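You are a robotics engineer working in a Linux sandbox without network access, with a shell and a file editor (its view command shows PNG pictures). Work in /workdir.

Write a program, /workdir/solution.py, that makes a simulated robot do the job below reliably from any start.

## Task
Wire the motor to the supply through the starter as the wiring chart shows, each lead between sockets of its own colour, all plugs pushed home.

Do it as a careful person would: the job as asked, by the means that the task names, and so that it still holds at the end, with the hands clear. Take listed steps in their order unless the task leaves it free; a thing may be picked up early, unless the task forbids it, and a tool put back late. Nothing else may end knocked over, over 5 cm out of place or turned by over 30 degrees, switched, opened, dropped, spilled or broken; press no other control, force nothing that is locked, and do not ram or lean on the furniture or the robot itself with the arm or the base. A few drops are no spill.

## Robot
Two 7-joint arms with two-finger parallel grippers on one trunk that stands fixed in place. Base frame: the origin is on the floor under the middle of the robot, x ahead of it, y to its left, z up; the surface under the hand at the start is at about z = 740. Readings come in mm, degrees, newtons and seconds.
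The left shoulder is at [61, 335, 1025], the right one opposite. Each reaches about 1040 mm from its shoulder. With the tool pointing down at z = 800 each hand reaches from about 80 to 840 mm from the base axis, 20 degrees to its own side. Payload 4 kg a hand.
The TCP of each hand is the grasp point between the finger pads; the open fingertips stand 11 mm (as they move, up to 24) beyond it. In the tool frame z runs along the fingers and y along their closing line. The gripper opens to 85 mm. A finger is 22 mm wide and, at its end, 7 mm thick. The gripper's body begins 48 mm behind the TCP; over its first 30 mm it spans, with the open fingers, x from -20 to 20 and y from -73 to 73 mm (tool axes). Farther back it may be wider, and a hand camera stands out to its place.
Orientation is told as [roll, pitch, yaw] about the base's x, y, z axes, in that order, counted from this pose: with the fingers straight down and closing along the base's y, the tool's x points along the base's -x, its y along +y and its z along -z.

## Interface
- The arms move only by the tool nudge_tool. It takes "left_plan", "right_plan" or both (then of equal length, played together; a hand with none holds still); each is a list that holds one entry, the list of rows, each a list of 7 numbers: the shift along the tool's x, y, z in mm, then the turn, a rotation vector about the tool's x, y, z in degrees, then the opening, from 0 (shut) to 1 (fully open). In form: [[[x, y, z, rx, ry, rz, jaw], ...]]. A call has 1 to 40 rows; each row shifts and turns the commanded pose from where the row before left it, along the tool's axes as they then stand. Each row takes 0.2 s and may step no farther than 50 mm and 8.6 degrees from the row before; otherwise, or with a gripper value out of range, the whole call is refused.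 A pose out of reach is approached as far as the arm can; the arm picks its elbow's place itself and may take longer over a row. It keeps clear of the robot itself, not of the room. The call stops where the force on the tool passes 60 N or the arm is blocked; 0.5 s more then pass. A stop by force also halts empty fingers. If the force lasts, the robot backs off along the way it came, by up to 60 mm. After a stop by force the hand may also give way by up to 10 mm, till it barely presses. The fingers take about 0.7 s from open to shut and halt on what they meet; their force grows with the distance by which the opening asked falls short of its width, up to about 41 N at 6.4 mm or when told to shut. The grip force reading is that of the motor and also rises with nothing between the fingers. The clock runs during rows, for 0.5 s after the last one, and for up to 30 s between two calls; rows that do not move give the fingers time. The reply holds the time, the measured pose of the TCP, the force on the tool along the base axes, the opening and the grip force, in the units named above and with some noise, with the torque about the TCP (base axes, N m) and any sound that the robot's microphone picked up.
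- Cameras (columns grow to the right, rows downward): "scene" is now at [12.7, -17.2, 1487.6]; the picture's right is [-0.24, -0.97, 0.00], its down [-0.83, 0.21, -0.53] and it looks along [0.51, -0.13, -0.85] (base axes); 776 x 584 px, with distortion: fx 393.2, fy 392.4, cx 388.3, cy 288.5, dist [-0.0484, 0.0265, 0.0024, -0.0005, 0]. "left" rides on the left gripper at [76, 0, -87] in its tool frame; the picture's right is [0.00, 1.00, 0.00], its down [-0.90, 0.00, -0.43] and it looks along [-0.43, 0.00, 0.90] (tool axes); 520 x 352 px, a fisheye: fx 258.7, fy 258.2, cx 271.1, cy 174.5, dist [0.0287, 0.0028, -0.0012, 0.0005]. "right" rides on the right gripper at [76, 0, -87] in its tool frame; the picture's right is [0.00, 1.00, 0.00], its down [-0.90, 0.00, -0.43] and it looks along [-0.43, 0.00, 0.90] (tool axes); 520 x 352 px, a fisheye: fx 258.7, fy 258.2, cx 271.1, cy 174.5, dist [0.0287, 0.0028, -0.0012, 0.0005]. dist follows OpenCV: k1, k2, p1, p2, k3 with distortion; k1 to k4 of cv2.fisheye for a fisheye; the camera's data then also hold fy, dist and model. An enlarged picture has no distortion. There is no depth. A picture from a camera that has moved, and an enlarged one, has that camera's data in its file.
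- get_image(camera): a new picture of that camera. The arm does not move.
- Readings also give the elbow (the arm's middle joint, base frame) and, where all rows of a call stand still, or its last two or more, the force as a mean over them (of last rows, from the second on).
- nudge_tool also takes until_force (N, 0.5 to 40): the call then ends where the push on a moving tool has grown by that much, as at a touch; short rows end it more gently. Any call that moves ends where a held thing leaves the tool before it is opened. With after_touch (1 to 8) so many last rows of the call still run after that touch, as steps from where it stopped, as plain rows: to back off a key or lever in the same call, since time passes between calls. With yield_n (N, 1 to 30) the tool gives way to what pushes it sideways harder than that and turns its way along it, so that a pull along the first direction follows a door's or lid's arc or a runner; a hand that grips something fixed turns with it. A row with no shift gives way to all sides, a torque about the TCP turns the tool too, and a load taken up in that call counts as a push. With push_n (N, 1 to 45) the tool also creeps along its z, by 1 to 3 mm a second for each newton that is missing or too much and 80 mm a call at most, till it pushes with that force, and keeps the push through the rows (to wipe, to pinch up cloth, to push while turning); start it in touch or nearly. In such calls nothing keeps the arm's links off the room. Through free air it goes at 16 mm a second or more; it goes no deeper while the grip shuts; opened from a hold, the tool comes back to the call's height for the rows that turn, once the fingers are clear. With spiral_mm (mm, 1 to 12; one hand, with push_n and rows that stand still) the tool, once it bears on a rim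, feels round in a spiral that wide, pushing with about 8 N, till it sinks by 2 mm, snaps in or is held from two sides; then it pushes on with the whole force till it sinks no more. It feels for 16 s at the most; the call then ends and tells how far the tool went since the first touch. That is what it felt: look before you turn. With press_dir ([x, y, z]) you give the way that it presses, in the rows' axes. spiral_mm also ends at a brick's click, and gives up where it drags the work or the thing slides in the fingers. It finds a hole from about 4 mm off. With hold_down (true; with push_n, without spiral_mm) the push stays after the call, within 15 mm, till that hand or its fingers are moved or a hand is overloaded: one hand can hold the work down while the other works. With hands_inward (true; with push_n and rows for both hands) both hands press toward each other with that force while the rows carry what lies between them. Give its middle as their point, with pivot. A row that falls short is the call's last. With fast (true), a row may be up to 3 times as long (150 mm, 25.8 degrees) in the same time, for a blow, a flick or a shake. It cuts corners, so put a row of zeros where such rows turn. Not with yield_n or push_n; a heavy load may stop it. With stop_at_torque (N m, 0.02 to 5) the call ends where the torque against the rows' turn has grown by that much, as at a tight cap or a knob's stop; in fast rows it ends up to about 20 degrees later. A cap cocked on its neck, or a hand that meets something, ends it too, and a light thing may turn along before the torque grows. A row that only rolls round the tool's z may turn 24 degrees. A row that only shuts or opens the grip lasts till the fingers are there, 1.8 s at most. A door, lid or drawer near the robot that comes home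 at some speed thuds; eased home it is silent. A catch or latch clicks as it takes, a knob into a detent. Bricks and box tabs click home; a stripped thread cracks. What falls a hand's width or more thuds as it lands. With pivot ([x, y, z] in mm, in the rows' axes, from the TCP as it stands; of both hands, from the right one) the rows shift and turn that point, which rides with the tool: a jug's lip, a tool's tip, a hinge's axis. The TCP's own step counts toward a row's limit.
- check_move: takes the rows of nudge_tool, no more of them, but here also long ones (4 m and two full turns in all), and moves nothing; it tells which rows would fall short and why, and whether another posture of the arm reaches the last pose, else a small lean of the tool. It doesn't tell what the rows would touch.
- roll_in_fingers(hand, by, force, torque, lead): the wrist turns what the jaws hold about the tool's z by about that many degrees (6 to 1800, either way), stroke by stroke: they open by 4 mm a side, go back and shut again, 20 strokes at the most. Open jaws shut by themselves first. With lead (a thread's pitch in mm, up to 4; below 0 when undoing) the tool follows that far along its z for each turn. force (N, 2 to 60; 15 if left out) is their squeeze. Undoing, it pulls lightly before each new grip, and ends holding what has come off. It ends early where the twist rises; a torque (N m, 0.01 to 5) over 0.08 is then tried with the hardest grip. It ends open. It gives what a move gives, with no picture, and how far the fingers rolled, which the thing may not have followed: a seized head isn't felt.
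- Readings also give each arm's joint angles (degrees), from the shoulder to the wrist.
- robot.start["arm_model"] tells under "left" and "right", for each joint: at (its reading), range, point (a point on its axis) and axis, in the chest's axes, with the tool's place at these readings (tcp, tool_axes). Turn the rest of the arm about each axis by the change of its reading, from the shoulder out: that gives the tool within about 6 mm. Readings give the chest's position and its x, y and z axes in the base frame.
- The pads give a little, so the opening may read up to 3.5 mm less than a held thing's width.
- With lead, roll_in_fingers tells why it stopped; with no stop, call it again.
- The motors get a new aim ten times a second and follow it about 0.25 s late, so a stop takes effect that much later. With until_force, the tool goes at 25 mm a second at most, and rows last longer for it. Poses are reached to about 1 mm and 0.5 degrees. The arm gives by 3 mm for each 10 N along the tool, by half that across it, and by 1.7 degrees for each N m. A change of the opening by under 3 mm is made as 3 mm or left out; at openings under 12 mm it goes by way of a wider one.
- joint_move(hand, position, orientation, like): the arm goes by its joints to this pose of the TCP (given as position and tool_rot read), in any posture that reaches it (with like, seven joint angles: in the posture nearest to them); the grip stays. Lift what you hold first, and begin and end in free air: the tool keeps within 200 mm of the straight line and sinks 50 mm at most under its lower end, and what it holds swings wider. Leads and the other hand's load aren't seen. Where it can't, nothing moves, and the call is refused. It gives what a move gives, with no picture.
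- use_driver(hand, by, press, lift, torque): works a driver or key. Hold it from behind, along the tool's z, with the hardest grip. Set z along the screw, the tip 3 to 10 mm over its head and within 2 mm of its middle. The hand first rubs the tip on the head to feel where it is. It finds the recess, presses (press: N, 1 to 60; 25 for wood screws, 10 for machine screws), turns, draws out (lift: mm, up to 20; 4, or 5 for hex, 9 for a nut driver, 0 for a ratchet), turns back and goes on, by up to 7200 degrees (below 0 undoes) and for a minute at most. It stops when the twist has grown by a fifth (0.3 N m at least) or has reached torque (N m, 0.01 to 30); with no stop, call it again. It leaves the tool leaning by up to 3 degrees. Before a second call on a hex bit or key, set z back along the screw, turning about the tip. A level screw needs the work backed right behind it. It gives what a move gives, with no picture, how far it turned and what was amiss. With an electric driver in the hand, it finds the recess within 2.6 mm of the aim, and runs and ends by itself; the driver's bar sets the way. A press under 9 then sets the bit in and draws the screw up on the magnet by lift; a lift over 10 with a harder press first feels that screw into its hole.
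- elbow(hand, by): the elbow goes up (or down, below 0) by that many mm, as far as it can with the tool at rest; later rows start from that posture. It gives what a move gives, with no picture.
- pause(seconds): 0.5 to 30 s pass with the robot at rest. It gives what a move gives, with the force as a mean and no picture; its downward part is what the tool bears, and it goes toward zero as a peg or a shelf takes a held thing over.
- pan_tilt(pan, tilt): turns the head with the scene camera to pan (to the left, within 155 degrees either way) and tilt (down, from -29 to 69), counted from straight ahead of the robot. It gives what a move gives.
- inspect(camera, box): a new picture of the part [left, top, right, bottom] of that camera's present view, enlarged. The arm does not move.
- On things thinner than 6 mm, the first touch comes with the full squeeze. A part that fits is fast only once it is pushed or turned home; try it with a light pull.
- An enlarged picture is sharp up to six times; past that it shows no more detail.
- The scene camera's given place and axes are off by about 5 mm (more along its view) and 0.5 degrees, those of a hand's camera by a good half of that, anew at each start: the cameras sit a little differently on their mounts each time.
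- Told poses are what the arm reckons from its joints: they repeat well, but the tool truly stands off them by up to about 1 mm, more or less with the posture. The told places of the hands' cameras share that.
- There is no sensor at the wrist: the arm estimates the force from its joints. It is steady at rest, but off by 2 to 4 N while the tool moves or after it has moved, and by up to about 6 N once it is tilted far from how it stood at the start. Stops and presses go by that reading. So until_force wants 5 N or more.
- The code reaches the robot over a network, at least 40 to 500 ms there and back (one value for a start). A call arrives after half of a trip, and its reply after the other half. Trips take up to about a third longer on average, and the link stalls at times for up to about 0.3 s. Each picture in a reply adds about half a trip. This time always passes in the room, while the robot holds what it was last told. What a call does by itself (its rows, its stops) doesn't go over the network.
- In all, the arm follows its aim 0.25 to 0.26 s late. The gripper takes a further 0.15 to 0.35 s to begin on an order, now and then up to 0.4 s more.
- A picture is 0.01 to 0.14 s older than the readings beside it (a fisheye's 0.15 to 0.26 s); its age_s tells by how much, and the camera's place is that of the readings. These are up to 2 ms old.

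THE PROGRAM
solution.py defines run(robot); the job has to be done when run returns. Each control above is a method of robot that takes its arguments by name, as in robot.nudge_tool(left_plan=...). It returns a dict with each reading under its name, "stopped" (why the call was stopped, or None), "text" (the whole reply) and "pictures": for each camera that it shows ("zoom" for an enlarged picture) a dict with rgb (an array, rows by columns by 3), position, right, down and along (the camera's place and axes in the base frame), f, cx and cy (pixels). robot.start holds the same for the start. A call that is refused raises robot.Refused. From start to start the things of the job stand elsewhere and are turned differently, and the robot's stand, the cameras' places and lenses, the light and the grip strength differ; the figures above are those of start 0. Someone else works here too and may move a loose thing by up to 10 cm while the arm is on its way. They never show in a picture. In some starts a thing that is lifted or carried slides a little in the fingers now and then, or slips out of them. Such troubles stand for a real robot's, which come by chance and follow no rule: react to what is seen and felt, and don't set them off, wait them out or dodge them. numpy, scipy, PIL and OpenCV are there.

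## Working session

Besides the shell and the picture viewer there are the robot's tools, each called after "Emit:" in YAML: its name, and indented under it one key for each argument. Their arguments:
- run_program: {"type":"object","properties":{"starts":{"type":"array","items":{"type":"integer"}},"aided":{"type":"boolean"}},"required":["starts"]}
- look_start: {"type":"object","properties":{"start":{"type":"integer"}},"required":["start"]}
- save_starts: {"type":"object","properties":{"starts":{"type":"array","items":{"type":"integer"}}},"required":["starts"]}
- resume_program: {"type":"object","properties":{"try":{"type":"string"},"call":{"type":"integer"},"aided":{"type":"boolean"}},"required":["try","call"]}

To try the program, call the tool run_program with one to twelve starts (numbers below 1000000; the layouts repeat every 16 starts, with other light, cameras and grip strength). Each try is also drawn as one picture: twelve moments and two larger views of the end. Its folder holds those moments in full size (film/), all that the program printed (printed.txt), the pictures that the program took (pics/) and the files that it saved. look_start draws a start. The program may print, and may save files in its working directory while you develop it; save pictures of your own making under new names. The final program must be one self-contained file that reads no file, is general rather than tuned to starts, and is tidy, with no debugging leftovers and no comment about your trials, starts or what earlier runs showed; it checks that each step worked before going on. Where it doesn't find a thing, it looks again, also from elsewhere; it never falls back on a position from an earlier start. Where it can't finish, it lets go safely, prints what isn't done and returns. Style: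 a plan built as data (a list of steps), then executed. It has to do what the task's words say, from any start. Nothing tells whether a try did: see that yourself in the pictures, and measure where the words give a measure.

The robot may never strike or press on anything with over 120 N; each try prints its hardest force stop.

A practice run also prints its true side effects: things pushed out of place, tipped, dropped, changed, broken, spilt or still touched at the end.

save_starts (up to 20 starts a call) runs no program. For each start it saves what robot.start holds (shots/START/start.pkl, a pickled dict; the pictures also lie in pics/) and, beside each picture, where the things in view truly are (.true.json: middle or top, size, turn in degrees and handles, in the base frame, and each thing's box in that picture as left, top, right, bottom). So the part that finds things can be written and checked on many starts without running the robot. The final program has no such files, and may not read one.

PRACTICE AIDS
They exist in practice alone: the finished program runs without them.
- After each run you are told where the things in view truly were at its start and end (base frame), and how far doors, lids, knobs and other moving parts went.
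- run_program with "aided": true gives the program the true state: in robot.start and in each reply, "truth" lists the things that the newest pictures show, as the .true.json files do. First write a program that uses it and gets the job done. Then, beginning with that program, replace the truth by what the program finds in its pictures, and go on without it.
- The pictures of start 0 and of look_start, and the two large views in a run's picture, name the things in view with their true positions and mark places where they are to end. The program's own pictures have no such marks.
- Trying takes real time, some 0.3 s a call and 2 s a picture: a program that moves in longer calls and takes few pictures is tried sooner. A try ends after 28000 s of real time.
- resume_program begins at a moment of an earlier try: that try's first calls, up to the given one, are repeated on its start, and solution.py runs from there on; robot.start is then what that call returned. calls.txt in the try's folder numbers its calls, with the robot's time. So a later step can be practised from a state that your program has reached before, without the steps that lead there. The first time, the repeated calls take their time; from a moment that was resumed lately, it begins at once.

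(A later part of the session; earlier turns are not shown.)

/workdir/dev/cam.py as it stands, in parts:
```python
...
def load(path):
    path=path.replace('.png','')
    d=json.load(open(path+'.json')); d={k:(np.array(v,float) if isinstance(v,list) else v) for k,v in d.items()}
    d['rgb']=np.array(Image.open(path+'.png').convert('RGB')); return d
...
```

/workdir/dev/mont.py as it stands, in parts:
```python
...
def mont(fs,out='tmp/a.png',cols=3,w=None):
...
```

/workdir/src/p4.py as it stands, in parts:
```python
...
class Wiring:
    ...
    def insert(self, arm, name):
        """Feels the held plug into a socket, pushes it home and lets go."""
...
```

```bash
cd /workdir; cat src/p4.py src/p5.py; cat dev/build.sh dev/e0.py dev/off.py dev/mont.py; ls dev
```

```text
# ------------------------------------------------------------------ the work

class Wiring:
    """The robot at the bench, with what it knows of the job so far."""

    def __init__(self, robot):
        self.robot = robot
        self.arms = {side: Arm(robot, side) for side in SIDES}
        self.bench, self.head_fix = BASE, np.zeros(6)
        self.overview, self.sightings = None, {}
        self.map = None  # the newest survey
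        self.laid = {}  # socket: where its lead's other plug was set down, and the plugs that lay about before
        self.tried = []  # the grasps begun so far
        self.home = set()  # the sockets whose plugs were seen to be home

    # -------------------------------------------------------------- looking

    def rest(self):
        for arm in self.arms.values():
            arm.rest()

    def head_pictures(self):
        """Three enlarged pictures that cover the table, with both hands out of the way."""
        self.rest()
        view = View(self.overview, self.bench, self.head_fix)
        boxes = [view.box(grid([-345, 230], [y, y - 450], [0])) for y in (330, -90, -510)]
        return [self.robot.inspect(camera='scene', box=box)['pictures']['zoom'] for box in boxes]

    def survey(self):
        self.map = Survey([View(p, self.bench, self.head_fix) for p in self.head_pictures()])
        SHOW(self.map) #dev

    def search(self, colour):
        """Looks from above, with the hands' cameras, for the plugs of a colour that the survey lacks."""
        for side, y in (('left', 130), ('left', -170), ('right', -770), ('right', -470)):
            if len(self.map.loose(colour)) >= self.map.due(colour):
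                break
            arm, place = self.arms[side], np.array([-100, y, 340])
            arm.move(arm.eased(place, arm.bearing(place) / 2, 5))
            view = View(arm.picture(grid([-320, 110], [y - 210, y, y + 210], [0])), self.bench, arm.fix)
            arm.rest()
            SHOW(Survey([view], self.map.edges)) #dev
            for plug in Survey([view], self.map.edges).loose(colour):
                if plug.likeness > 0.85 and all(np.linalg.norm(plug.middle - p.middle) > 11 for p in self.map.plugs):
                    self.map.plugs.append(plug)

    def refine(self):
        self.bench, fixes = adjust(self.bench, self.sightings)
        self.head_fix = fixes['scene']
        for side, arm in self.arms.items():
            arm.bench, arm.fix = self.bench, fixes.get(side, arm.fix)
            arm.resync()

    def find_sockets(self):
        """Finds the row of sockets with the head camera."""
        self.rest()
        for pan, tilt in ((-5, 55), (-20, 50), (12, 50), (-5, 40)):
            self.robot.pan_tilt(pan=pan, tilt=tilt)
            self.overview = self.robot.get_image(camera='scene')['pictures']['scene']
            self.bench = find_row(View(self.overview)) or BASE
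            if self.bench is not BASE:
                seen = [sight_rings(picture, self.bench, self.head_fix, 2000) for picture in self.head_pictures()]
                if sum(len(places) for _, places, _ in seen) >= 12:
                    self.sightings['scene'] = seen
                    return self.refine()
        raise Trouble('the sockets are not to be seen')

    def calibrate(self, side):
        """Looks at the sockets from several sides to learn how a hand's camera sits."""
        arm, seen = self.arms[side], []
        for name, distance in (('N', 225), ('L2', 200)) if side == 'left' else (('2', 225), ('6', 200)):
            for yaw, lean, roll in ((0, 10, 0), (-30, 15, 0), (0, 30, 8), (35, 15, 0), (0, 15, -25)):
                attitude = (yaw * arm.sign, lean, roll * arm.sign)
                sight = tool_axes(attitude) @ (arm.lens.position + distance * arm.lens.axes[2])
                arm.go((nominal(name) - sight, attitude))
                seen.append(sight_rings(arm.picture(), self.bench, arm.fix, 330))
            if sum(len(places) >= 3 for _, places, _ in seen) >= 4:
                break
        else:
            raise Trouble(f'the {side} camera does not see the sockets')
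        self.sightings[side] = seen
        arm.rest()
        self.refine()
        NOTE('calib', side, [len(s[1]) for s in seen], self.bench.origin, self.bench.axes[1, 0] * 57.3, arm.fix, self.head_fix) #dev

    def sight(self, arm, name):
        """Measures, just before a socket, how the plug sits in the fingers; returns the socket's mouth."""
        colour, (middle, axis) = SOCKETS[name][1], arm.held
        picture = arm.picture([arm.tool.outward(middle - 42 * axis), *(nominal(name) + [[0, -18, 18], [0, 18, 18]])])
        view = View(picture, Frame(self.bench.outward(arm.tool.origin), self.bench.axes @ arm.tool.axes), arm.fix)
        # A black plug shines at this angle, but stays darker than the panel behind its tip.
        behind = middle + grid([PLUG_TIP - 10, PLUG_TIP + 40], [-5.5, 5.5], [-6, 6]) @ [axis, Y, np.cross(axis, Y)]
        tint = tints(view.rgb / white_of(view.rgb[outline(view, behind, view.rgb.shape)]) / 1.5)[colour]
        ignore = outline(view, arm.tool.inward(nominal(name) + grid([0], [-11, 11], [-10.5, 30])), tint.shape)
        for sign in (-1, 1):
            ignore |= outline(view, grid([-11, 11], [5.8 * sign, 45 * sign], [-50, FINGER_REACH]), tint.shape)
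        *held, mismatch = fit_plug(view, tint, ignore, middle, axis, 5)
        ring = find_ring(View(picture, self.bench, arm.fix), nominal(name), colour, 5)
        NOTE('  sight', name, mismatch, None if ring is None else ring - nominal(name)) #dev
        _, (_, lean, _) = pointing(held, nominal(name))
        if mismatch > 0.25 or abs(lean - arm.attitude[1]) > 13 or lean > 30 or not pluggable(held):
            raise Trouble(f'the {colour} plug has slid in the fingers')
        arm.held = held
        return nominal(name) if ring is None else ring

    def gap(self, arm, name):
        """How far the plug in a socket is from home, seen from above; None if there is no plug."""
        arm.move((seat(name) + [-20, 0, 80], (0, 10, 0)))
        view = View(arm.picture(seat(name) + grid([-55, 20], [-20, 20], [0])), self.bench, arm.fix)
        tint = tints(view.rgb / white_of(view.rgb))[SOCKETS[name][1]]
        ignore = outline(view, nominal(name) + grid([-3, 8], [-16, 16], [-11, 40]), tint.shape)
        middle, _, mismatch = fit_plug(view, tint, ignore, seat(name), X, 0.3)
        gap = (seat(name) - middle)[0]
        NOTE('  gap', name, seat(name) - middle, mismatch) #dev
        return gap if mismatch < 0.25 and -4 < gap < 15 else None

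    # -------------------------------------------------------------- taking and laying

    def choose(self, options):
        """The cheapest of the options (cost, grasp, onward route, its arguments) that its arm can follow."""
        def weight(option):
            cost, grasp = option[:2]
            failed = [g for g in self.tried if np.linalg.norm(g.plug.middle - grasp.plug.middle) < 14]
            return cost + sum(30 if g.kind == grasp.kind else 8 for g in failed)

        checked = set()
        for cost, grasp, route, *rest in sorted(options, key=weight):
            kind = (grasp.arm.side, id(grasp.plug), grasp.lean, np.sign(grasp.twist), str(rest))
            if kind not in checked and len(checked) < 40:
                checked.add(kind)
                if grasp.arm.can_reach([*grasp.approach, grasp.pose, *route(grasp, *rest)]):
                    NOTE('chosen', cost, rest) #dev
                    self.tried.append(grasp)
                    return grasp, *rest
        return None

    def pick(self, grasp):
        """Takes a plug up from the table."""
        arm, plug = grasp.arm, grasp.plug
        NOTE('pick', arm.side, plug.colour, plug.middle, plug.yaw, grasp.along, grasp.twist, grasp.lean, grasp.cost) #dev
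        arm.jaw = grasp.opening / 85
        arm.move(*grasp.approach)
        view = View(arm.picture(plug.middle + grid([-55, 55], [-55, 55], [0])), self.bench, arm.fix)
        tint = tints(evened(view.rgb, 91))[plug.colour]
        nearby = grid(range(-10, 11), range(-10, 11), range(-12, 13, 4)).reshape(-1, 3)
        grasp.plug = match_plug(view, tint, plug.colour, nearby + [*plug.middle[:2], plug.yaw])
        NOTE('  seen', grasp.plug.middle - plug.middle, wrap(grasp.plug.yaw - plug.yaw), grasp.plug.likeness) #dev
        if grasp.plug.likeness < 0.65 or abs(wrap(grasp.plug.yaw - plug.yaw)) > 30:
            raise Trouble(f'the {plug.colour} plug is not where it was seen')
        if room(grasp.pose, grasp.opening, self.map.filled) < 0.5:
            raise Trouble(f'there is no room for the fingers at the {plug.colour} plug')
        self.clasp(grasp)
        arm.move(arm.shifted(50 * Z), step=20)

    @staticmethod
    def clasp(grasp):
        """Brings the open fingers down on both sides of a plug and shuts them."""
        arm, (place, attitude), (middle, axis) = grasp.arm, grasp.pose, grasp.held
        attitude[0] = arm.attitude[0] + wrap(attitude[0] - arm.attitude[0])
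        arm.move((place + 55 * Z, attitude))
        arm.go((place, attitude), step=5, until_force=14)
        if arm.tool.origin[2] > place[2] + 5:
            raise Trouble('something is in the way of the fingers')
        arm.grip(0)
        if not arm.holding:
            raise Trouble(f'the {grasp.plug.colour} plug was missed')
        arm.held = middle + (arm.aim.origin - arm.tool.origin)[2] * arm.tool.axes[2], axis

    @staticmethod
    def release(arm):
        """Opens the fingers a little and draws them up and away."""
        arm.grip(24)
        arm.resync()
        arm.move(arm.shifted(-45 * arm.tool.axes[:, 2]), step=15)

    def set_down(self, arm, near):
        """Lays the held plug on a bare spot of the table before the sockets."""
        spots = grid(range(-230, -110, 20), near[1] + np.arange(-60, 61, 20), [0]).reshape(-1, 3)
        spot = min(spots, key=lambda s: self.map.crowding(s, 0, 35, 28) + np.linalg.norm(s - near) / 2000)
        place, attitude = grasp_pose(spot + PLUG_RADIUS * Z, 0, 12)
        arm.go((place + 80 * Z, attitude), step=25)
        arm.go((place + 3 * Z, attitude), step=5, until_force=8)

    def let_go(self):
        """Lays down what is held, and takes both hands up."""
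        for arm in self.arms.values():
            if not arm.resting:
                arm.resync()
                if arm.holding:
                    arm.go(arm.shifted(-np.clip(arm.aim.origin[0] + 75, 0, 40) * X), step=8)
                    arm.go(arm.shifted(max(0, 110 - arm.aim.origin[2]) * Z), step=20)
                    self.set_down(arm, arm.aim.origin * Y - 150 * X)
                arm.grip(26)
                arm.go(arm.shifted(max(0, 170 - arm.aim.origin[2]) * Z), step=25)

    # -------------------------------------------------------------- plugging

    def insert(self, arm, name):
        """Feels the held plug into a socket, pushes it home and lets go."""
        arm.move(plugging(arm.held, name)[0], step=30)
        for _ in range(4):
            arm.move(plugging(arm.held, name)[1], step=10)
            mouth = self.sight(arm, name)
            arm.move(pointing(arm.held, mouth - 15 * X), pointing(arm.held, mouth - 4 * X), step=12)
            idle, arm.snapped = arm.force, False
            arm.go(pointing(arm.held, mouth + 13 * X), step=1, until_force=11)
            touch = arm.tip[0]
            NOTE('  felt', arm.tip - mouth) #dev
            if touch < 7.5:
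                arm.play([[0.0] * 7] * 2, push_n=10, spiral_mm=6, press_dir=arm.tool.axes[0].tolist())
                arm.resync()
                LOG(arm, 'spiral'); NOTE('  spiralled', arm.tip - mouth) #dev
            if arm.snapped or arm.tip[0] > 7.5:
                arm.press(idle, PLUG_HOME + 3.5 - arm.tip[0])
                NOTE('  pushed', arm.tip - mouth) #dev
                self.release(arm)
                return self.settle(arm, name, arm.snapped)
            # The tip met the panel: that tells how far along the line of sight it is.
            ray, (middle, axis) = arm.tip - arm.tool.outward(arm.lens.position), arm.held
            arm.held = middle - ray * touch / ray[0] @ arm.tool.axes, axis
        raise Trouble(f'the plug does not find socket {name}')

    def settle(self, arm, name, snapped):
        """Checks that the plug in a socket is home, and else presses it in from behind."""
        self.home.discard(name)
        for _ in range(4):
            gap = self.gap(arm, name)
            if gap is None:
                raise Trouble(f'no plug is seen in socket {name}')
            if gap < (2 if snapped else 0.5):
                return self.home.add(name)
            place, attitude = grasp_pose(seat(name) - (gap + 43) * X, 0, 5)
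            arm.grip(22)
            arm.move((place + 50 * Z, attitude), (place, attitude), step=15)
            arm.grip(8.5)
            idle, arm.snapped = arm.force, False
            arm.go(arm.shifted(14 * X), step=1, until_force=8)
            arm.press(idle, gap + 5)
            NOTE('  pressed', arm.tool.origin - place) #dev
            snapped = snapped or arm.snapped
            self.release(arm)
        raise Trouble(f'the plug in socket {name} does not go home')

    def plug_hanging(self, grasp, name, spot):
        """Lifts a lead by its held plug, sets the free plug on a spot and puts the held one in a socket."""
        self.laid[name] = spot, self.map.plugs
        for pose in (*lifting(grasp), *landing(grasp.arm, spot)):
            grasp.arm.move(pose, gently=True)
        self.insert(grasp.arm, name)

    def start_lead(self, ends, plugs):
        """Plugs in one end of the lead of one of these plugs, at best of one that lies before its sockets."""
        options, middle = [], sum(nominal(name)[1] for name in ends) / 2
        ways = [g for plug in plugs for g in grasps(self.map, plug, self.arms.values()) if pluggable(g.held)]
        for name, other in (ends, ends[::-1]):
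            spots = landing_spots(self.map, self.arms.values(), name, other)[:2]
            for grasp in ways:
                strain = grasp.arm.strain(*plugging(grasp.held, name)[2])
                effort = grasp.cost + strain + abs(grasp.plug.middle[1] - middle) / 15
                options += [(effort + cost, grasp, first_end, name, spot)
                            for cost, spot in spots if max(strain, grasp.arm.crossing(spot)) < 12]
        choice = self.choose(options)
        if choice:
            self.pick(choice[0])
            self.plug_hanging(*choice)
        return bool(choice)

    def finish_lead(self, name, other):
        """Plugs in the free end of the lead that is in the other socket."""
        spot, before = self.laid.get(other, (nominal(other), []))

        def doubt(plug):
            """How unlikely a plug is to belong to this lead, rather than to another of its colour."""
            unmoved = any(np.linalg.norm(plug.middle - old.middle) < 8 for old in before)
            NOTE('  doubt', plug.middle, np.linalg.norm(plug.middle - spot), unmoved, self.map.joined(plug, other)) #dev
            return np.linalg.norm(plug.middle - spot) + 400 * unmoved + 200 * (not self.map.joined(plug, other))

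        plugs = sorted((p for p in self.map.loose(SOCKETS[name][1])
                        if doubt(p) < 400 and np.linalg.norm(p.at(-PLUG_TIP) - seat(other)) < 400), key=doubt)
        ways = grasps(self.map, plugs[0], self.arms.values()) if plugs else []
        choice = self.choose([(g.cost + g.arm.strain(*plugging(g.held, name)[2]), g, second_end, name)
                              for g in ways if pluggable(g.held)])
        if choice:
            self.pick(choice[0])
            self.insert(choice[0].arm, name)
        return bool(choice)

    def restart_lead(self, name, other):
        """Draws the plug out of a socket again, to set down its lead's free end anew."""
        plug = Plug(SOCKETS[name][1], seat(name), 0, 1)
        spots = landing_spots(self.map, self.arms.values(), name, other)[:6]
        last = self.laid.get(name, [plug.middle])[0]
        ways = [Grasp(arm, plug, -14) for arm in self.arms.values()]
        choice = self.choose([
            (cost + 3 * g.arm.strain(*g.pose) - np.linalg.norm(spot - last) / 8, g, first_end, name, spot)
            for g in ways for cost, spot in spots if g.arm.crossing(spot) < 12])
        if not choice:
            raise Trouble(f'the plug in socket {name} is out of reach')
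        arm = choice[0].arm
        arm.grip(24)
        arm.move(*choice[0].approach)
        self.clasp(choice[0])
        arm.move(arm.shifted(-STAND_OFF * X), step=4)
        self.plug_hanging(*choice)

    def park(self, plugs, goal=None):
        """Lays the lead of one of these plugs down elsewhere."""
        options = []
        for arm in self.arms.values() if plugs else ():
            places = berths(self.map, arm, goal)[:12:3]
            options += [(grasp.cost + cost + abs(plug.middle[1] - berth[0][1]) / 50, grasp, parking, *berth)
                        for plug in plugs for grasp in grasps(self.map, plug, [arm]) for cost, *berth in places]
        choice = self.choose(options)
        if choice:
            arm = choice[0].arm
            self.pick(choice[0])
            *high, middle, low, over, down = parking(*choice)
            for pose in high:
                arm.move(pose, gently=True)
            arm.move(middle, low, over, step=25)
            arm.go(down, step=5, until_force=10)
            self.release(arm)
        return bool(choice)

    # -------------------------------------------------------------- the steps of the plan

    def connect(self, *ends):
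        """Joins two sockets with a lead, after taking away the leads that it would cover."""
        colour = SOCKETS[ends[0]][1]
        left, right = (nominal(name)[1] for name in ends)
        # A lead that no hand can take straight to its sockets is first laid where both hands reach.
        relay = np.clip((left + right) / 2, *(self.bench.inward([500, y, 0])[1] for y in (-100, 100)))
        for attempt in range(14):
            filled, empty = [n for n in ends if n in self.map.filled], [n for n in ends if n not in self.map.filled]
            NOTE('CONNECT', ends, empty) #dev
            if not empty:
                return
            covered = [p for p in self.map.plugs if p.colour != colour and attempt < 7
                       and right - 30 < p.middle[1] < left + 30 and p.middle[0] < 0]
            try:
                self.search(colour)
                wanted = self.map.loose(colour)
                if filled:
                    if not self.finish_lead(*empty, *filled):
                        self.restart_lead(*filled, *empty)
                elif not (self.park(covered) or self.start_lead(ends, wanted) or self.park(wanted, relay)):
                    raise Trouble(f'no {colour} lead is seen that can be taken')
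            except Trouble as trouble:
                print(f'{ends[0]} to {ends[1]}: {trouble}; looking again')
                NOTE('TROUBLE', trouble) #dev
                self.let_go()
            self.survey()
        if not self.map.filled.issuperset(ends):
            raise Trouble(f'{ends[0]} and {ends[1]} could not be joined')

    def check(self, name):
        """Makes sure that the plug in a socket is still home."""
        above = seat(name) + 60 * Z
        arm, other = sorted(self.arms.values(), key=lambda a: a.strain(above, (0, 10, 0)) + abs(a.bearing(above)) / 20)
        other.rest()
        self.settle(arm, name, name in self.home)


PLAN = [
    ('find_sockets',), ('calibrate', 'left'), ('calibrate', 'right'), ('survey',),
    *[('connect', *ends) for ends in CHART],
    *[('connect', *ends) for ends in CHART],  # once more, for any lead that is still or again open
    *[('check', name) for name in SOCKETS],
    ('survey',),
]


def run(robot):
    wiring = Wiring(robot)
    for step, *arguments in PLAN:
        try:
            getattr(wiring, step)(*arguments)
        except (Trouble, robot.Refused) as trouble:
            print(f'Not done: {step} {" ".join(arguments)}: {trouble}')
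            NOTE('NOT DONE', step, arguments, trouble) #dev
            wiring.let_go()
            if wiring.map is None:
                return
    wiring.rest()
    missing = [name for name in SOCKETS if name not in wiring.map.filled & wiring.home]
    print(f'No plug is home in: {", ".join(missing)}' if missing else 'All eight leads are plugged in and home.')
#!/bin/bash
cd /workdir; cat src/p*.py dev/log.py $1 > solution.py; python3 -m py_compile solution.py

import sys,glob,json,pickle,time
import numpy as np
from PIL import Image
np.set_printoptions(precision=1, suppress=True, linewidth=160)
for f in sorted(glob.glob('/workdir/src/p*.py')): exec(compile(open(f).read(),f,'exec'),globals())
def load(path):
    path=path.replace('.png','')
    d=json.load(open(path+'.json')); d={k:(np.array(v,float) if isinstance(v,list) else v) for k,v in d.items()}
    d['rgb']=np.array(Image.open(path+'.png').convert('RGB')); return d
def runs16():
    return [f'runs/{"011" if s<8 else "012"}_start{s}' for s in range(16)]
def tile(ims,cols,out='tmp/a.png'):
    h=max(i.shape[0] for i in ims); w=max(i.shape[1] for i in ims); rows=(len(ims)+cols-1)//cols
    M=np.zeros((h*rows,w*cols,3),np.uint8)
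    for k,i in enumerate(ims):
        if i.ndim==2: i=np.dstack([i]*3)
        M[(k//cols)*h:(k//cols)*h+i.shape[0],(k%cols)*w:(k%cols)*w+i.shape[1]]=i
    Image.fromarray(M).save(out)
def draw(sv,scale=.5,extra=None):
    im=(sv.rgb*200).clip(0,255).astype(np.uint8)
    im[sv.hidden|~sv.table]=im[sv.hidden|~sv.table]*.6
    for p in sv.plugs:
        a,b=[tuple(int(v) for v in sv.view.project(p.at(k))) for k in (-25,45)]
        cv2.arrowedLine(im,a,b,(255,0,255),2,tipLength=.15); cv2.putText(im,'%d'%(p.likeness*100),(b[0]-14,b[1]-4),0,.7,(0,0,0),2)
    return cv2.resize(im,None,fx=scale,fy=scale,interpolation=cv2.INTER_AREA)
import sys,glob
from PIL import Image, ImageDraw
def mont(fs,out='tmp/a.png',cols=3,w=None):
    ims=[Image.open(f).convert('RGB') for f in fs]
    w=w or 520
    ims=[i.resize((w,int(i.height*w/i.width)),Image.LANCZOS) if i.width!=w else i for i in ims]
    h=max(i.height for i in ims); rows=(len(ims)+cols-1)//cols
    M=Image.new('RGB',(w*cols,h*rows))
    for k,(i,f) in enumerate(zip(ims,fs)):
        ImageDraw.Draw(i).text((3,3),f.split('/')[-1],fill=(255,0,255)); M.paste(i,((k%cols)*w,(k//cols)*h))
    M.save(out)
if __name__=='__main__':
    mont(sys.argv[3:],cols=int(sys.argv[1]),w=int(sys.argv[2]))
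build.sh
cam.py
e0.py
e1.py
e2.py
e_restart.py
e_search.py
ex.py
ins.py
kin.py
lg.sh
lib0.py
log.py
mont.py
off.py
v0.py
```

View /workdir/runs/030_start62/film.png

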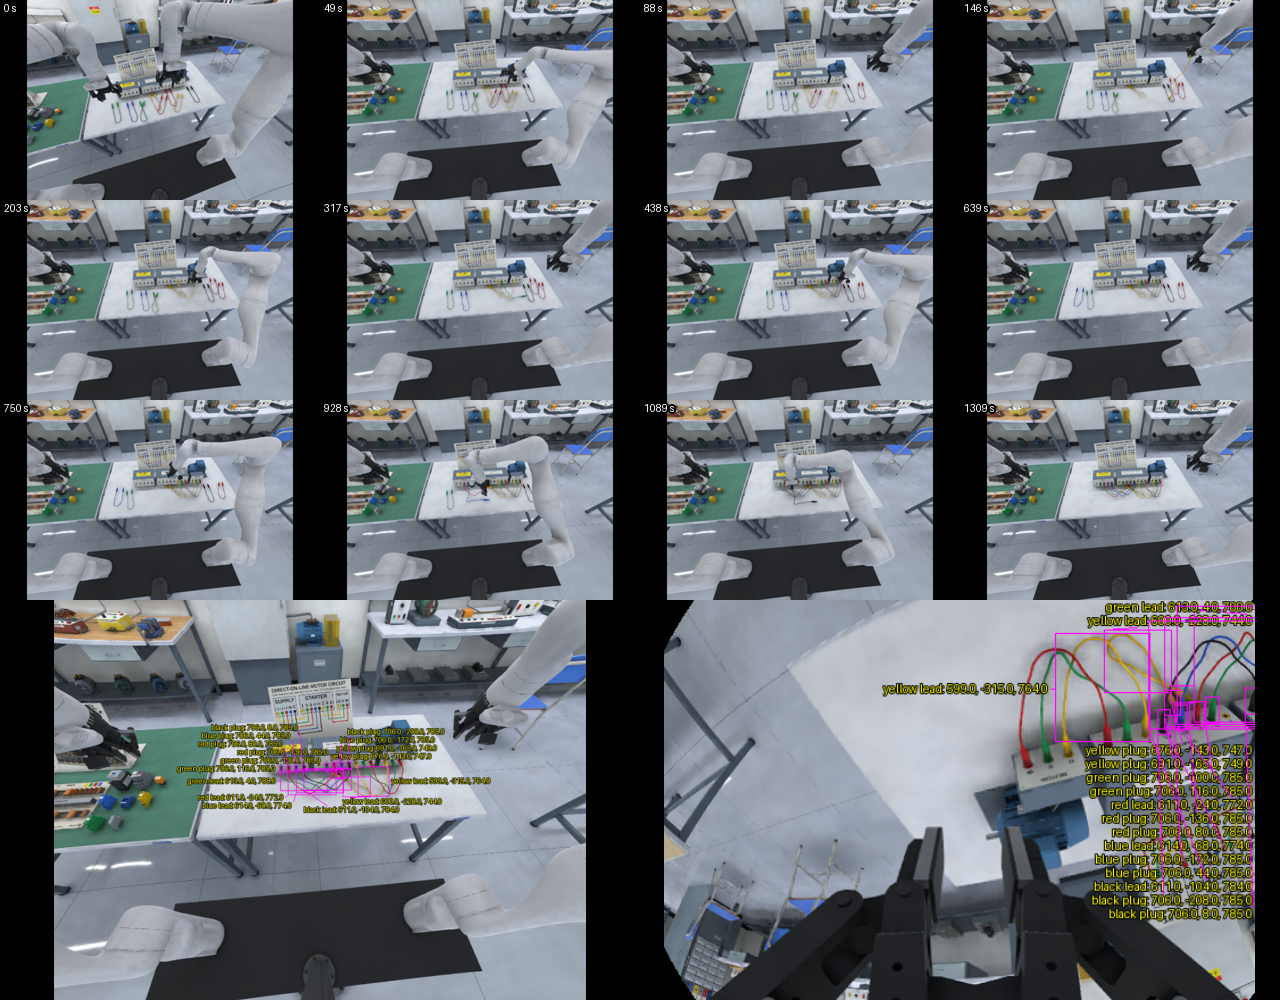

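```bash
cd /workdir; head -5 runs/030_start62/calls.txt | cut -c1-200; grep -n 'inspect' runs/030_start62/calls.txt | cut -c1-110 | head -80; cat dev/log.py dev/e_restart.py
```

```text
1 4.8 s joint_move
2 8.5 s joint_move
3 9.8 s pan_tilt
4 9.9 s get_image
5 11.3 s inspect
5:5 11.3 s inspect
6:6 11.5 s inspect
7:7 11.8 s inspect
40:40 53.2 s inspect
41:41 53.4 s inspect
42:42 53.6 s inspect
46:46 59.0 s inspect
59:59 87.8 s inspect
60:60 88.0 s inspect
61:61 88.3 s inspect
65:65 93.3 s inspect
78:78 122.7 s inspect
79:79 122.9 s inspect
80:80 123.1 s inspect
84:84 129.6 s inspect
95:95 152.0 s inspect
111:111 172.3 s inspect
113:113 176.3 s inspect
114:114 176.5 s inspect
115:115 176.7 s inspect
119:119 182.3 s inspect
127:127 195.0 s inspect
147:147 219.2 s inspect
149:149 222.5 s inspect
150:150 222.7 s inspect
151:151 222.9 s inspect
155:155 229.4 s inspect
166:166 252.5 s inspect
174:174 266.6 s inspect
175:175 266.8 s inspect
176:176 267.1 s inspect
180:180 271.8 s inspect
191:191 294.4 s inspect
204:204 311.6 s inspect
206:206 315.3 s inspect
207:207 315.5 s inspect
208:208 315.8 s inspect
212:212 321.6 s inspect
220:220 334.5 s inspect
234:234 353.3 s inspect
236:236 356.4 s inspect
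237:237 356.6 s inspect
238:238 356.8 s inspect
242:242 362.3 s inspect
253:253 384.5 s inspect
266:266 401.4 s inspect
268:268 405.0 s inspect
269:269 405.2 s inspect
270:270 405.4 s inspect
274:274 410.9 s inspect
282:282 423.6 s inspect
297:297 442.7 s inspect
299:299 445.6 s inspect
300:300 445.9 s inspect
301:301 446.1 s inspect
305:305 451.9 s inspect
318:318 480.6 s inspect
319:319 480.8 s inspect
320:320 481.0 s inspect
324:324 486.7 s inspect
330:330 497.4 s inspect
331:331 497.6 s inspect
332:332 497.8 s inspect
336:336 503.2 s inspect
340:340 509.5 s inspect
341:341 509.7 s inspect
342:342 509.9 s inspect
346:346 516.2 s inspect
350:350 521.9 s inspect
351:351 522.1 s inspect
352:352 522.3 s inspect
356:356 527.9 s inspect
360:360 534.5 s inspect
361:361 534.8 s inspect
362:362 535.0 s inspect
366:366 540.5 s inspect
372:372 551.4 s inspect
373:373 551.6 s inspect
374:374 551.9 s inspect
378:378 557.3 s inspect


import time as _time, pickle as _pickle
np.set_printoptions(precision=1, suppress=True, linewidth=250)
_log = open('log.txt', 'w'); _n = [0]
def NOTE(*what):
    print(*[round(float(w), 2) if isinstance(w, (float, np.floating)) else w for w in what], file=_log, flush=True)
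def LOG(arm, *what):
    r = arm.reply
    NOTE('  t%.1f' % r['time'], arm.side[0], *[w for w in what if w is not None], arm.tool.origin, arm.attitude, 'rot', Rotation.from_matrix(arm.tool.axes @ arm.aim.axes.T).as_rotvec(degrees=True), 'e', arm.tool.origin - arm.aim.origin, 'F', arm.force, 'w', arm.reading('width'), arm.reading('grip_force'), 'j', arm.reading('joint angles').round().astype(int), *[l for l in r['text'].split('\n') if not l.startswith(('left_','right_','time','chest','head','left joints','right joints'))])
def SAVE(name, im):
    _n[0] += 1; cv2.imwrite('%03d_%s.jpg' % (_n[0], name), im[..., ::-1]); NOTE('saved', _n[0], name)
def SHOW(sv, scale=.6):
    im=(sv.rgb*200).clip(0,255).astype(np.uint8)
    for p in sv.plugs:
        a,b=[tuple(int(v) for v in sv.view.project(p.at(k))) for k in (30,55)]
        cv2.arrowedLine(im,a,b,(255,0,255),2,tipLength=.3)
    SAVE('map', cv2.resize(im,None,fx=scale,fy=scale,interpolation=cv2.INTER_AREA))
    NOTE('survey', {k: v for k, v in sv.shares.items() if v > .2}, len(sv.plugs), '; '.join('%s %d %d %d %.2f' % (p.colour[:3], *p.middle[:2], p.yaw, p.likeness) for p in sv.plugs))
def DRAWN(rgb, image, ignore):
    im = rgb.copy(); im[ignore] = im[ignore] * .6 + 60
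    cs, _ = cv2.findContours(np.uint8(image > .5), cv2.RETR_LIST, cv2.CHAIN_APPROX_NONE)
    cv2.drawContours(im, cs, -1, (255, 0, 255), 1); SAVE('held', im)
def SNAP(w, name='snap', truth=None):
    v = View(w.overview, w.bench, w.head_fix)
    r = w.robot.inspect(camera='scene', box=v.box(grid([-345, 100], [330, -930], [0, 120])))
    SAVE(name, r['pictures']['zoom']['rgb'])
def TRUTH(w, colour):
    r = w.robot.get_image(camera='scene')
    return [(w.bench.inward(t['centre']), t['yaw'] + 90, t.get('tilt')) for t in r.get('truth') or [] if t['name'] == colour + ' plug']
def DUMP(view, *rest):
    _pickle.dump((view.__dict__, np.float16(rest[0]), *rest[1:]), open('fit%03d.pkl' % (_n[0] + 1), 'wb'))
_fl = Wiring.finish_lead; _done = set()
def _f(self, name, other):
    if other not in _done:
        _done.add(other); NOTE('FORCED RESTART', other); return False
    return _fl(self, name, other)
Wiring.finish_lead = _f
```

```bash
cd /workdir; cat > dev/heads.py <<'E'
import sys,glob,json
def heads(run):
    out=[]
    for f in sorted(glob.glob(run+'/pics/*_zoom.json'), key=lambda f:int(f.split('/')[-1].split('_')[0])):
        d=json.load(open(f))
        if d['position'][2]>1400: out.append(f.replace('.json','.png'))
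    return out
if __name__=='__main__':
    h=heads(sys.argv[1]); print(' '.join(h[int(sys.argv[2])::3]))
E
python3 dev/heads.py runs/030_start62 1; python3 dev/mont.py 4 400 $(python3 dev/heads.py runs/030_start62 1 | cut -d' ' -f2-13)
```

```text
runs/030_start62/pics/007_zoom.png runs/030_start62/pics/048_zoom.png runs/030_start62/pics/073_zoom.png runs/030_start62/pics/097_zoom.png runs/030_start62/pics/138_zoom.png runs/030_start62/pics/178_zoom.png runs/030_start62/pics/206_zoom.png runs/030_start62/pics/241_zoom.png runs/030_start62/pics/274_zoom.png runs/030_start62/pics/308_zoom.png runs/030_start62/pics/341_zoom.png runs/030_start62/pics/361_zoom.png runs/030_start62/pics/374_zoom.png runs/030_start62/pics/384_zoom.png runs/030_start62/pics/395_zoom.png runs/030_start62/pics/405_zoom.png runs/030_start62/pics/418_zoom.png runs/030_start62/pics/428_zoom.png runs/030_start62/pics/439_zoom.png runs/030_start62/pics/449_zoom.png runs/030_start62/pics/459_zoom.png runs/030_start62/pics/470_zoom.png runs/030_start62/pics/480_zoom.png runs/030_start62/pics/490_zoom.png runs/030_start62/pics/501_zoom.png runs/030_start62/pics/514_zoom.png runs/030_start62/pics/527_zoom.png runs/030_start62/pics/539_zoom.png runs/030_start62/pics/553_zoom.png runs/030_start62/pics/566_zoom.png runs/030_start62/pics/579_zoom.png runs/030_start62/pics/592_zoom.png runs/030_start62/pics/626_zoom.png runs/030_start62/pics/657_zoom.png runs/030_start62/pics/693_zoom.png runs/030_start62/pics/723_zoom.png runs/030_start62/pics/756_zoom.png runs/030_start62/pics/788_zoom.png runs/030_start62/pics/827_zoom.png runs/030_start62/pics/856_zoom.png runs/030_start62/pics/866_zoom.png runs/030_start62/pics/876_zoom.png runs/030_start62/pics/890_zoom.png runs/030_start62/pics/893_zoom.png runs/030_start62/pics/896_zoom.png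 runs/030_start62/pics/899_zoom.png runs/030_start62/pics/902_zoom.png runs/030_start62/pics/905_zoom.png runs/030_start62/pics/908_zoom.png runs/030_start62/pics/911_zoom.png runs/030_start62/pics/914_zoom.png runs/030_start62/pics/917_zoom.png runs/030_start62/pics/920_zoom.png runs/030_start62/pics/923_zoom.png runs/030_start62/pics/981_zoom.png
```

View /workdir/tmp/a.png

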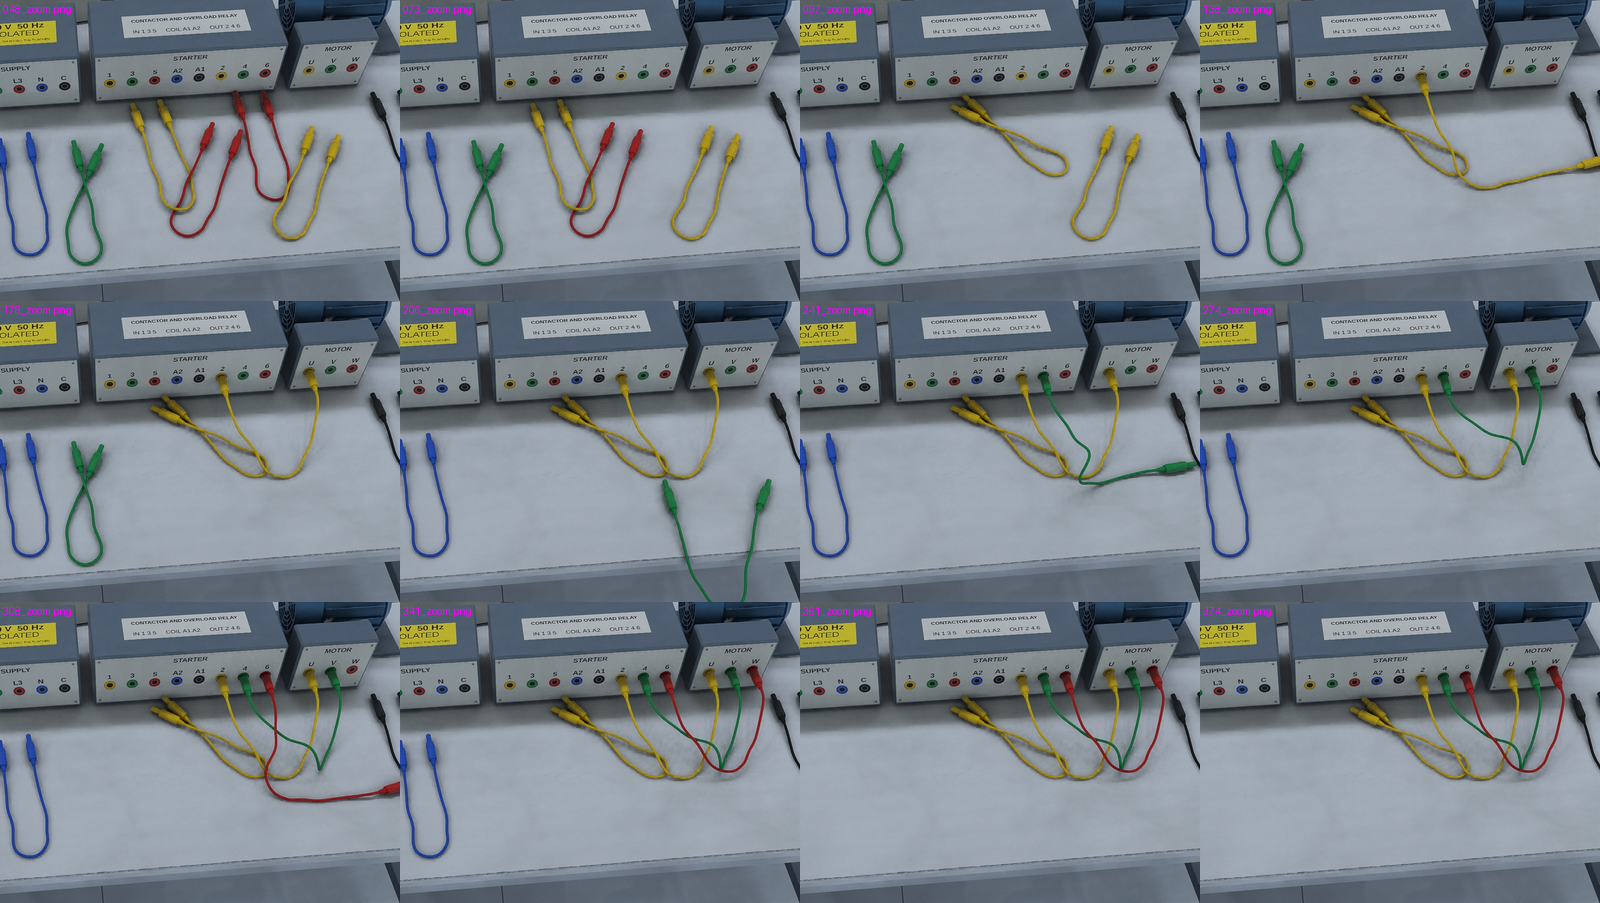

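```bash
cd /workdir; ls runs/030_start62/pics/*_zoom.png | sed 's/.*\///' | tr '\n' ' ' | sed 's/_zoom.png//g' | cut -c150-700; python3 - <<'E'
import sys,glob,json
sys.path.insert(0,'dev')
from heads import heads
from mont import mont
run='runs/030_start62'
h=set(heads(run))
fs=[f for f in sorted(glob.glob(run+'/pics/*_zoom.png')) if f not in h and 360<int(f.split('/')[-1][:3])<610]
print(len(fs))
mont(fs[:24],cols=8,w=200)
E
```

```text
47 256 271 273 274 275 279 291 305 307 308 309 313 322 338 340 341 342 346 360 361 362 367 373 374 375 379 383 384 385 390 394 395 396 400 404 405 406 410 417 418 419 423 427 428 429 433 438 439 440 444 448 449 450 454 458 459 460 465 469 470 471 475 479 480 481 485 489 490 491 496 500 501 502 507 513 514 515 520 526 527 528 532 538 539 540 545 552 553 554 559 565 566 567 571 578 579 580 585 591 592 593 597 609 623 625 626 627 631 640 654 656 657 658 662 674 690 692 693 694 699 707 720 722 723 724 728 740 753 755 756 757 761 770 785 787 788 789 
22
```

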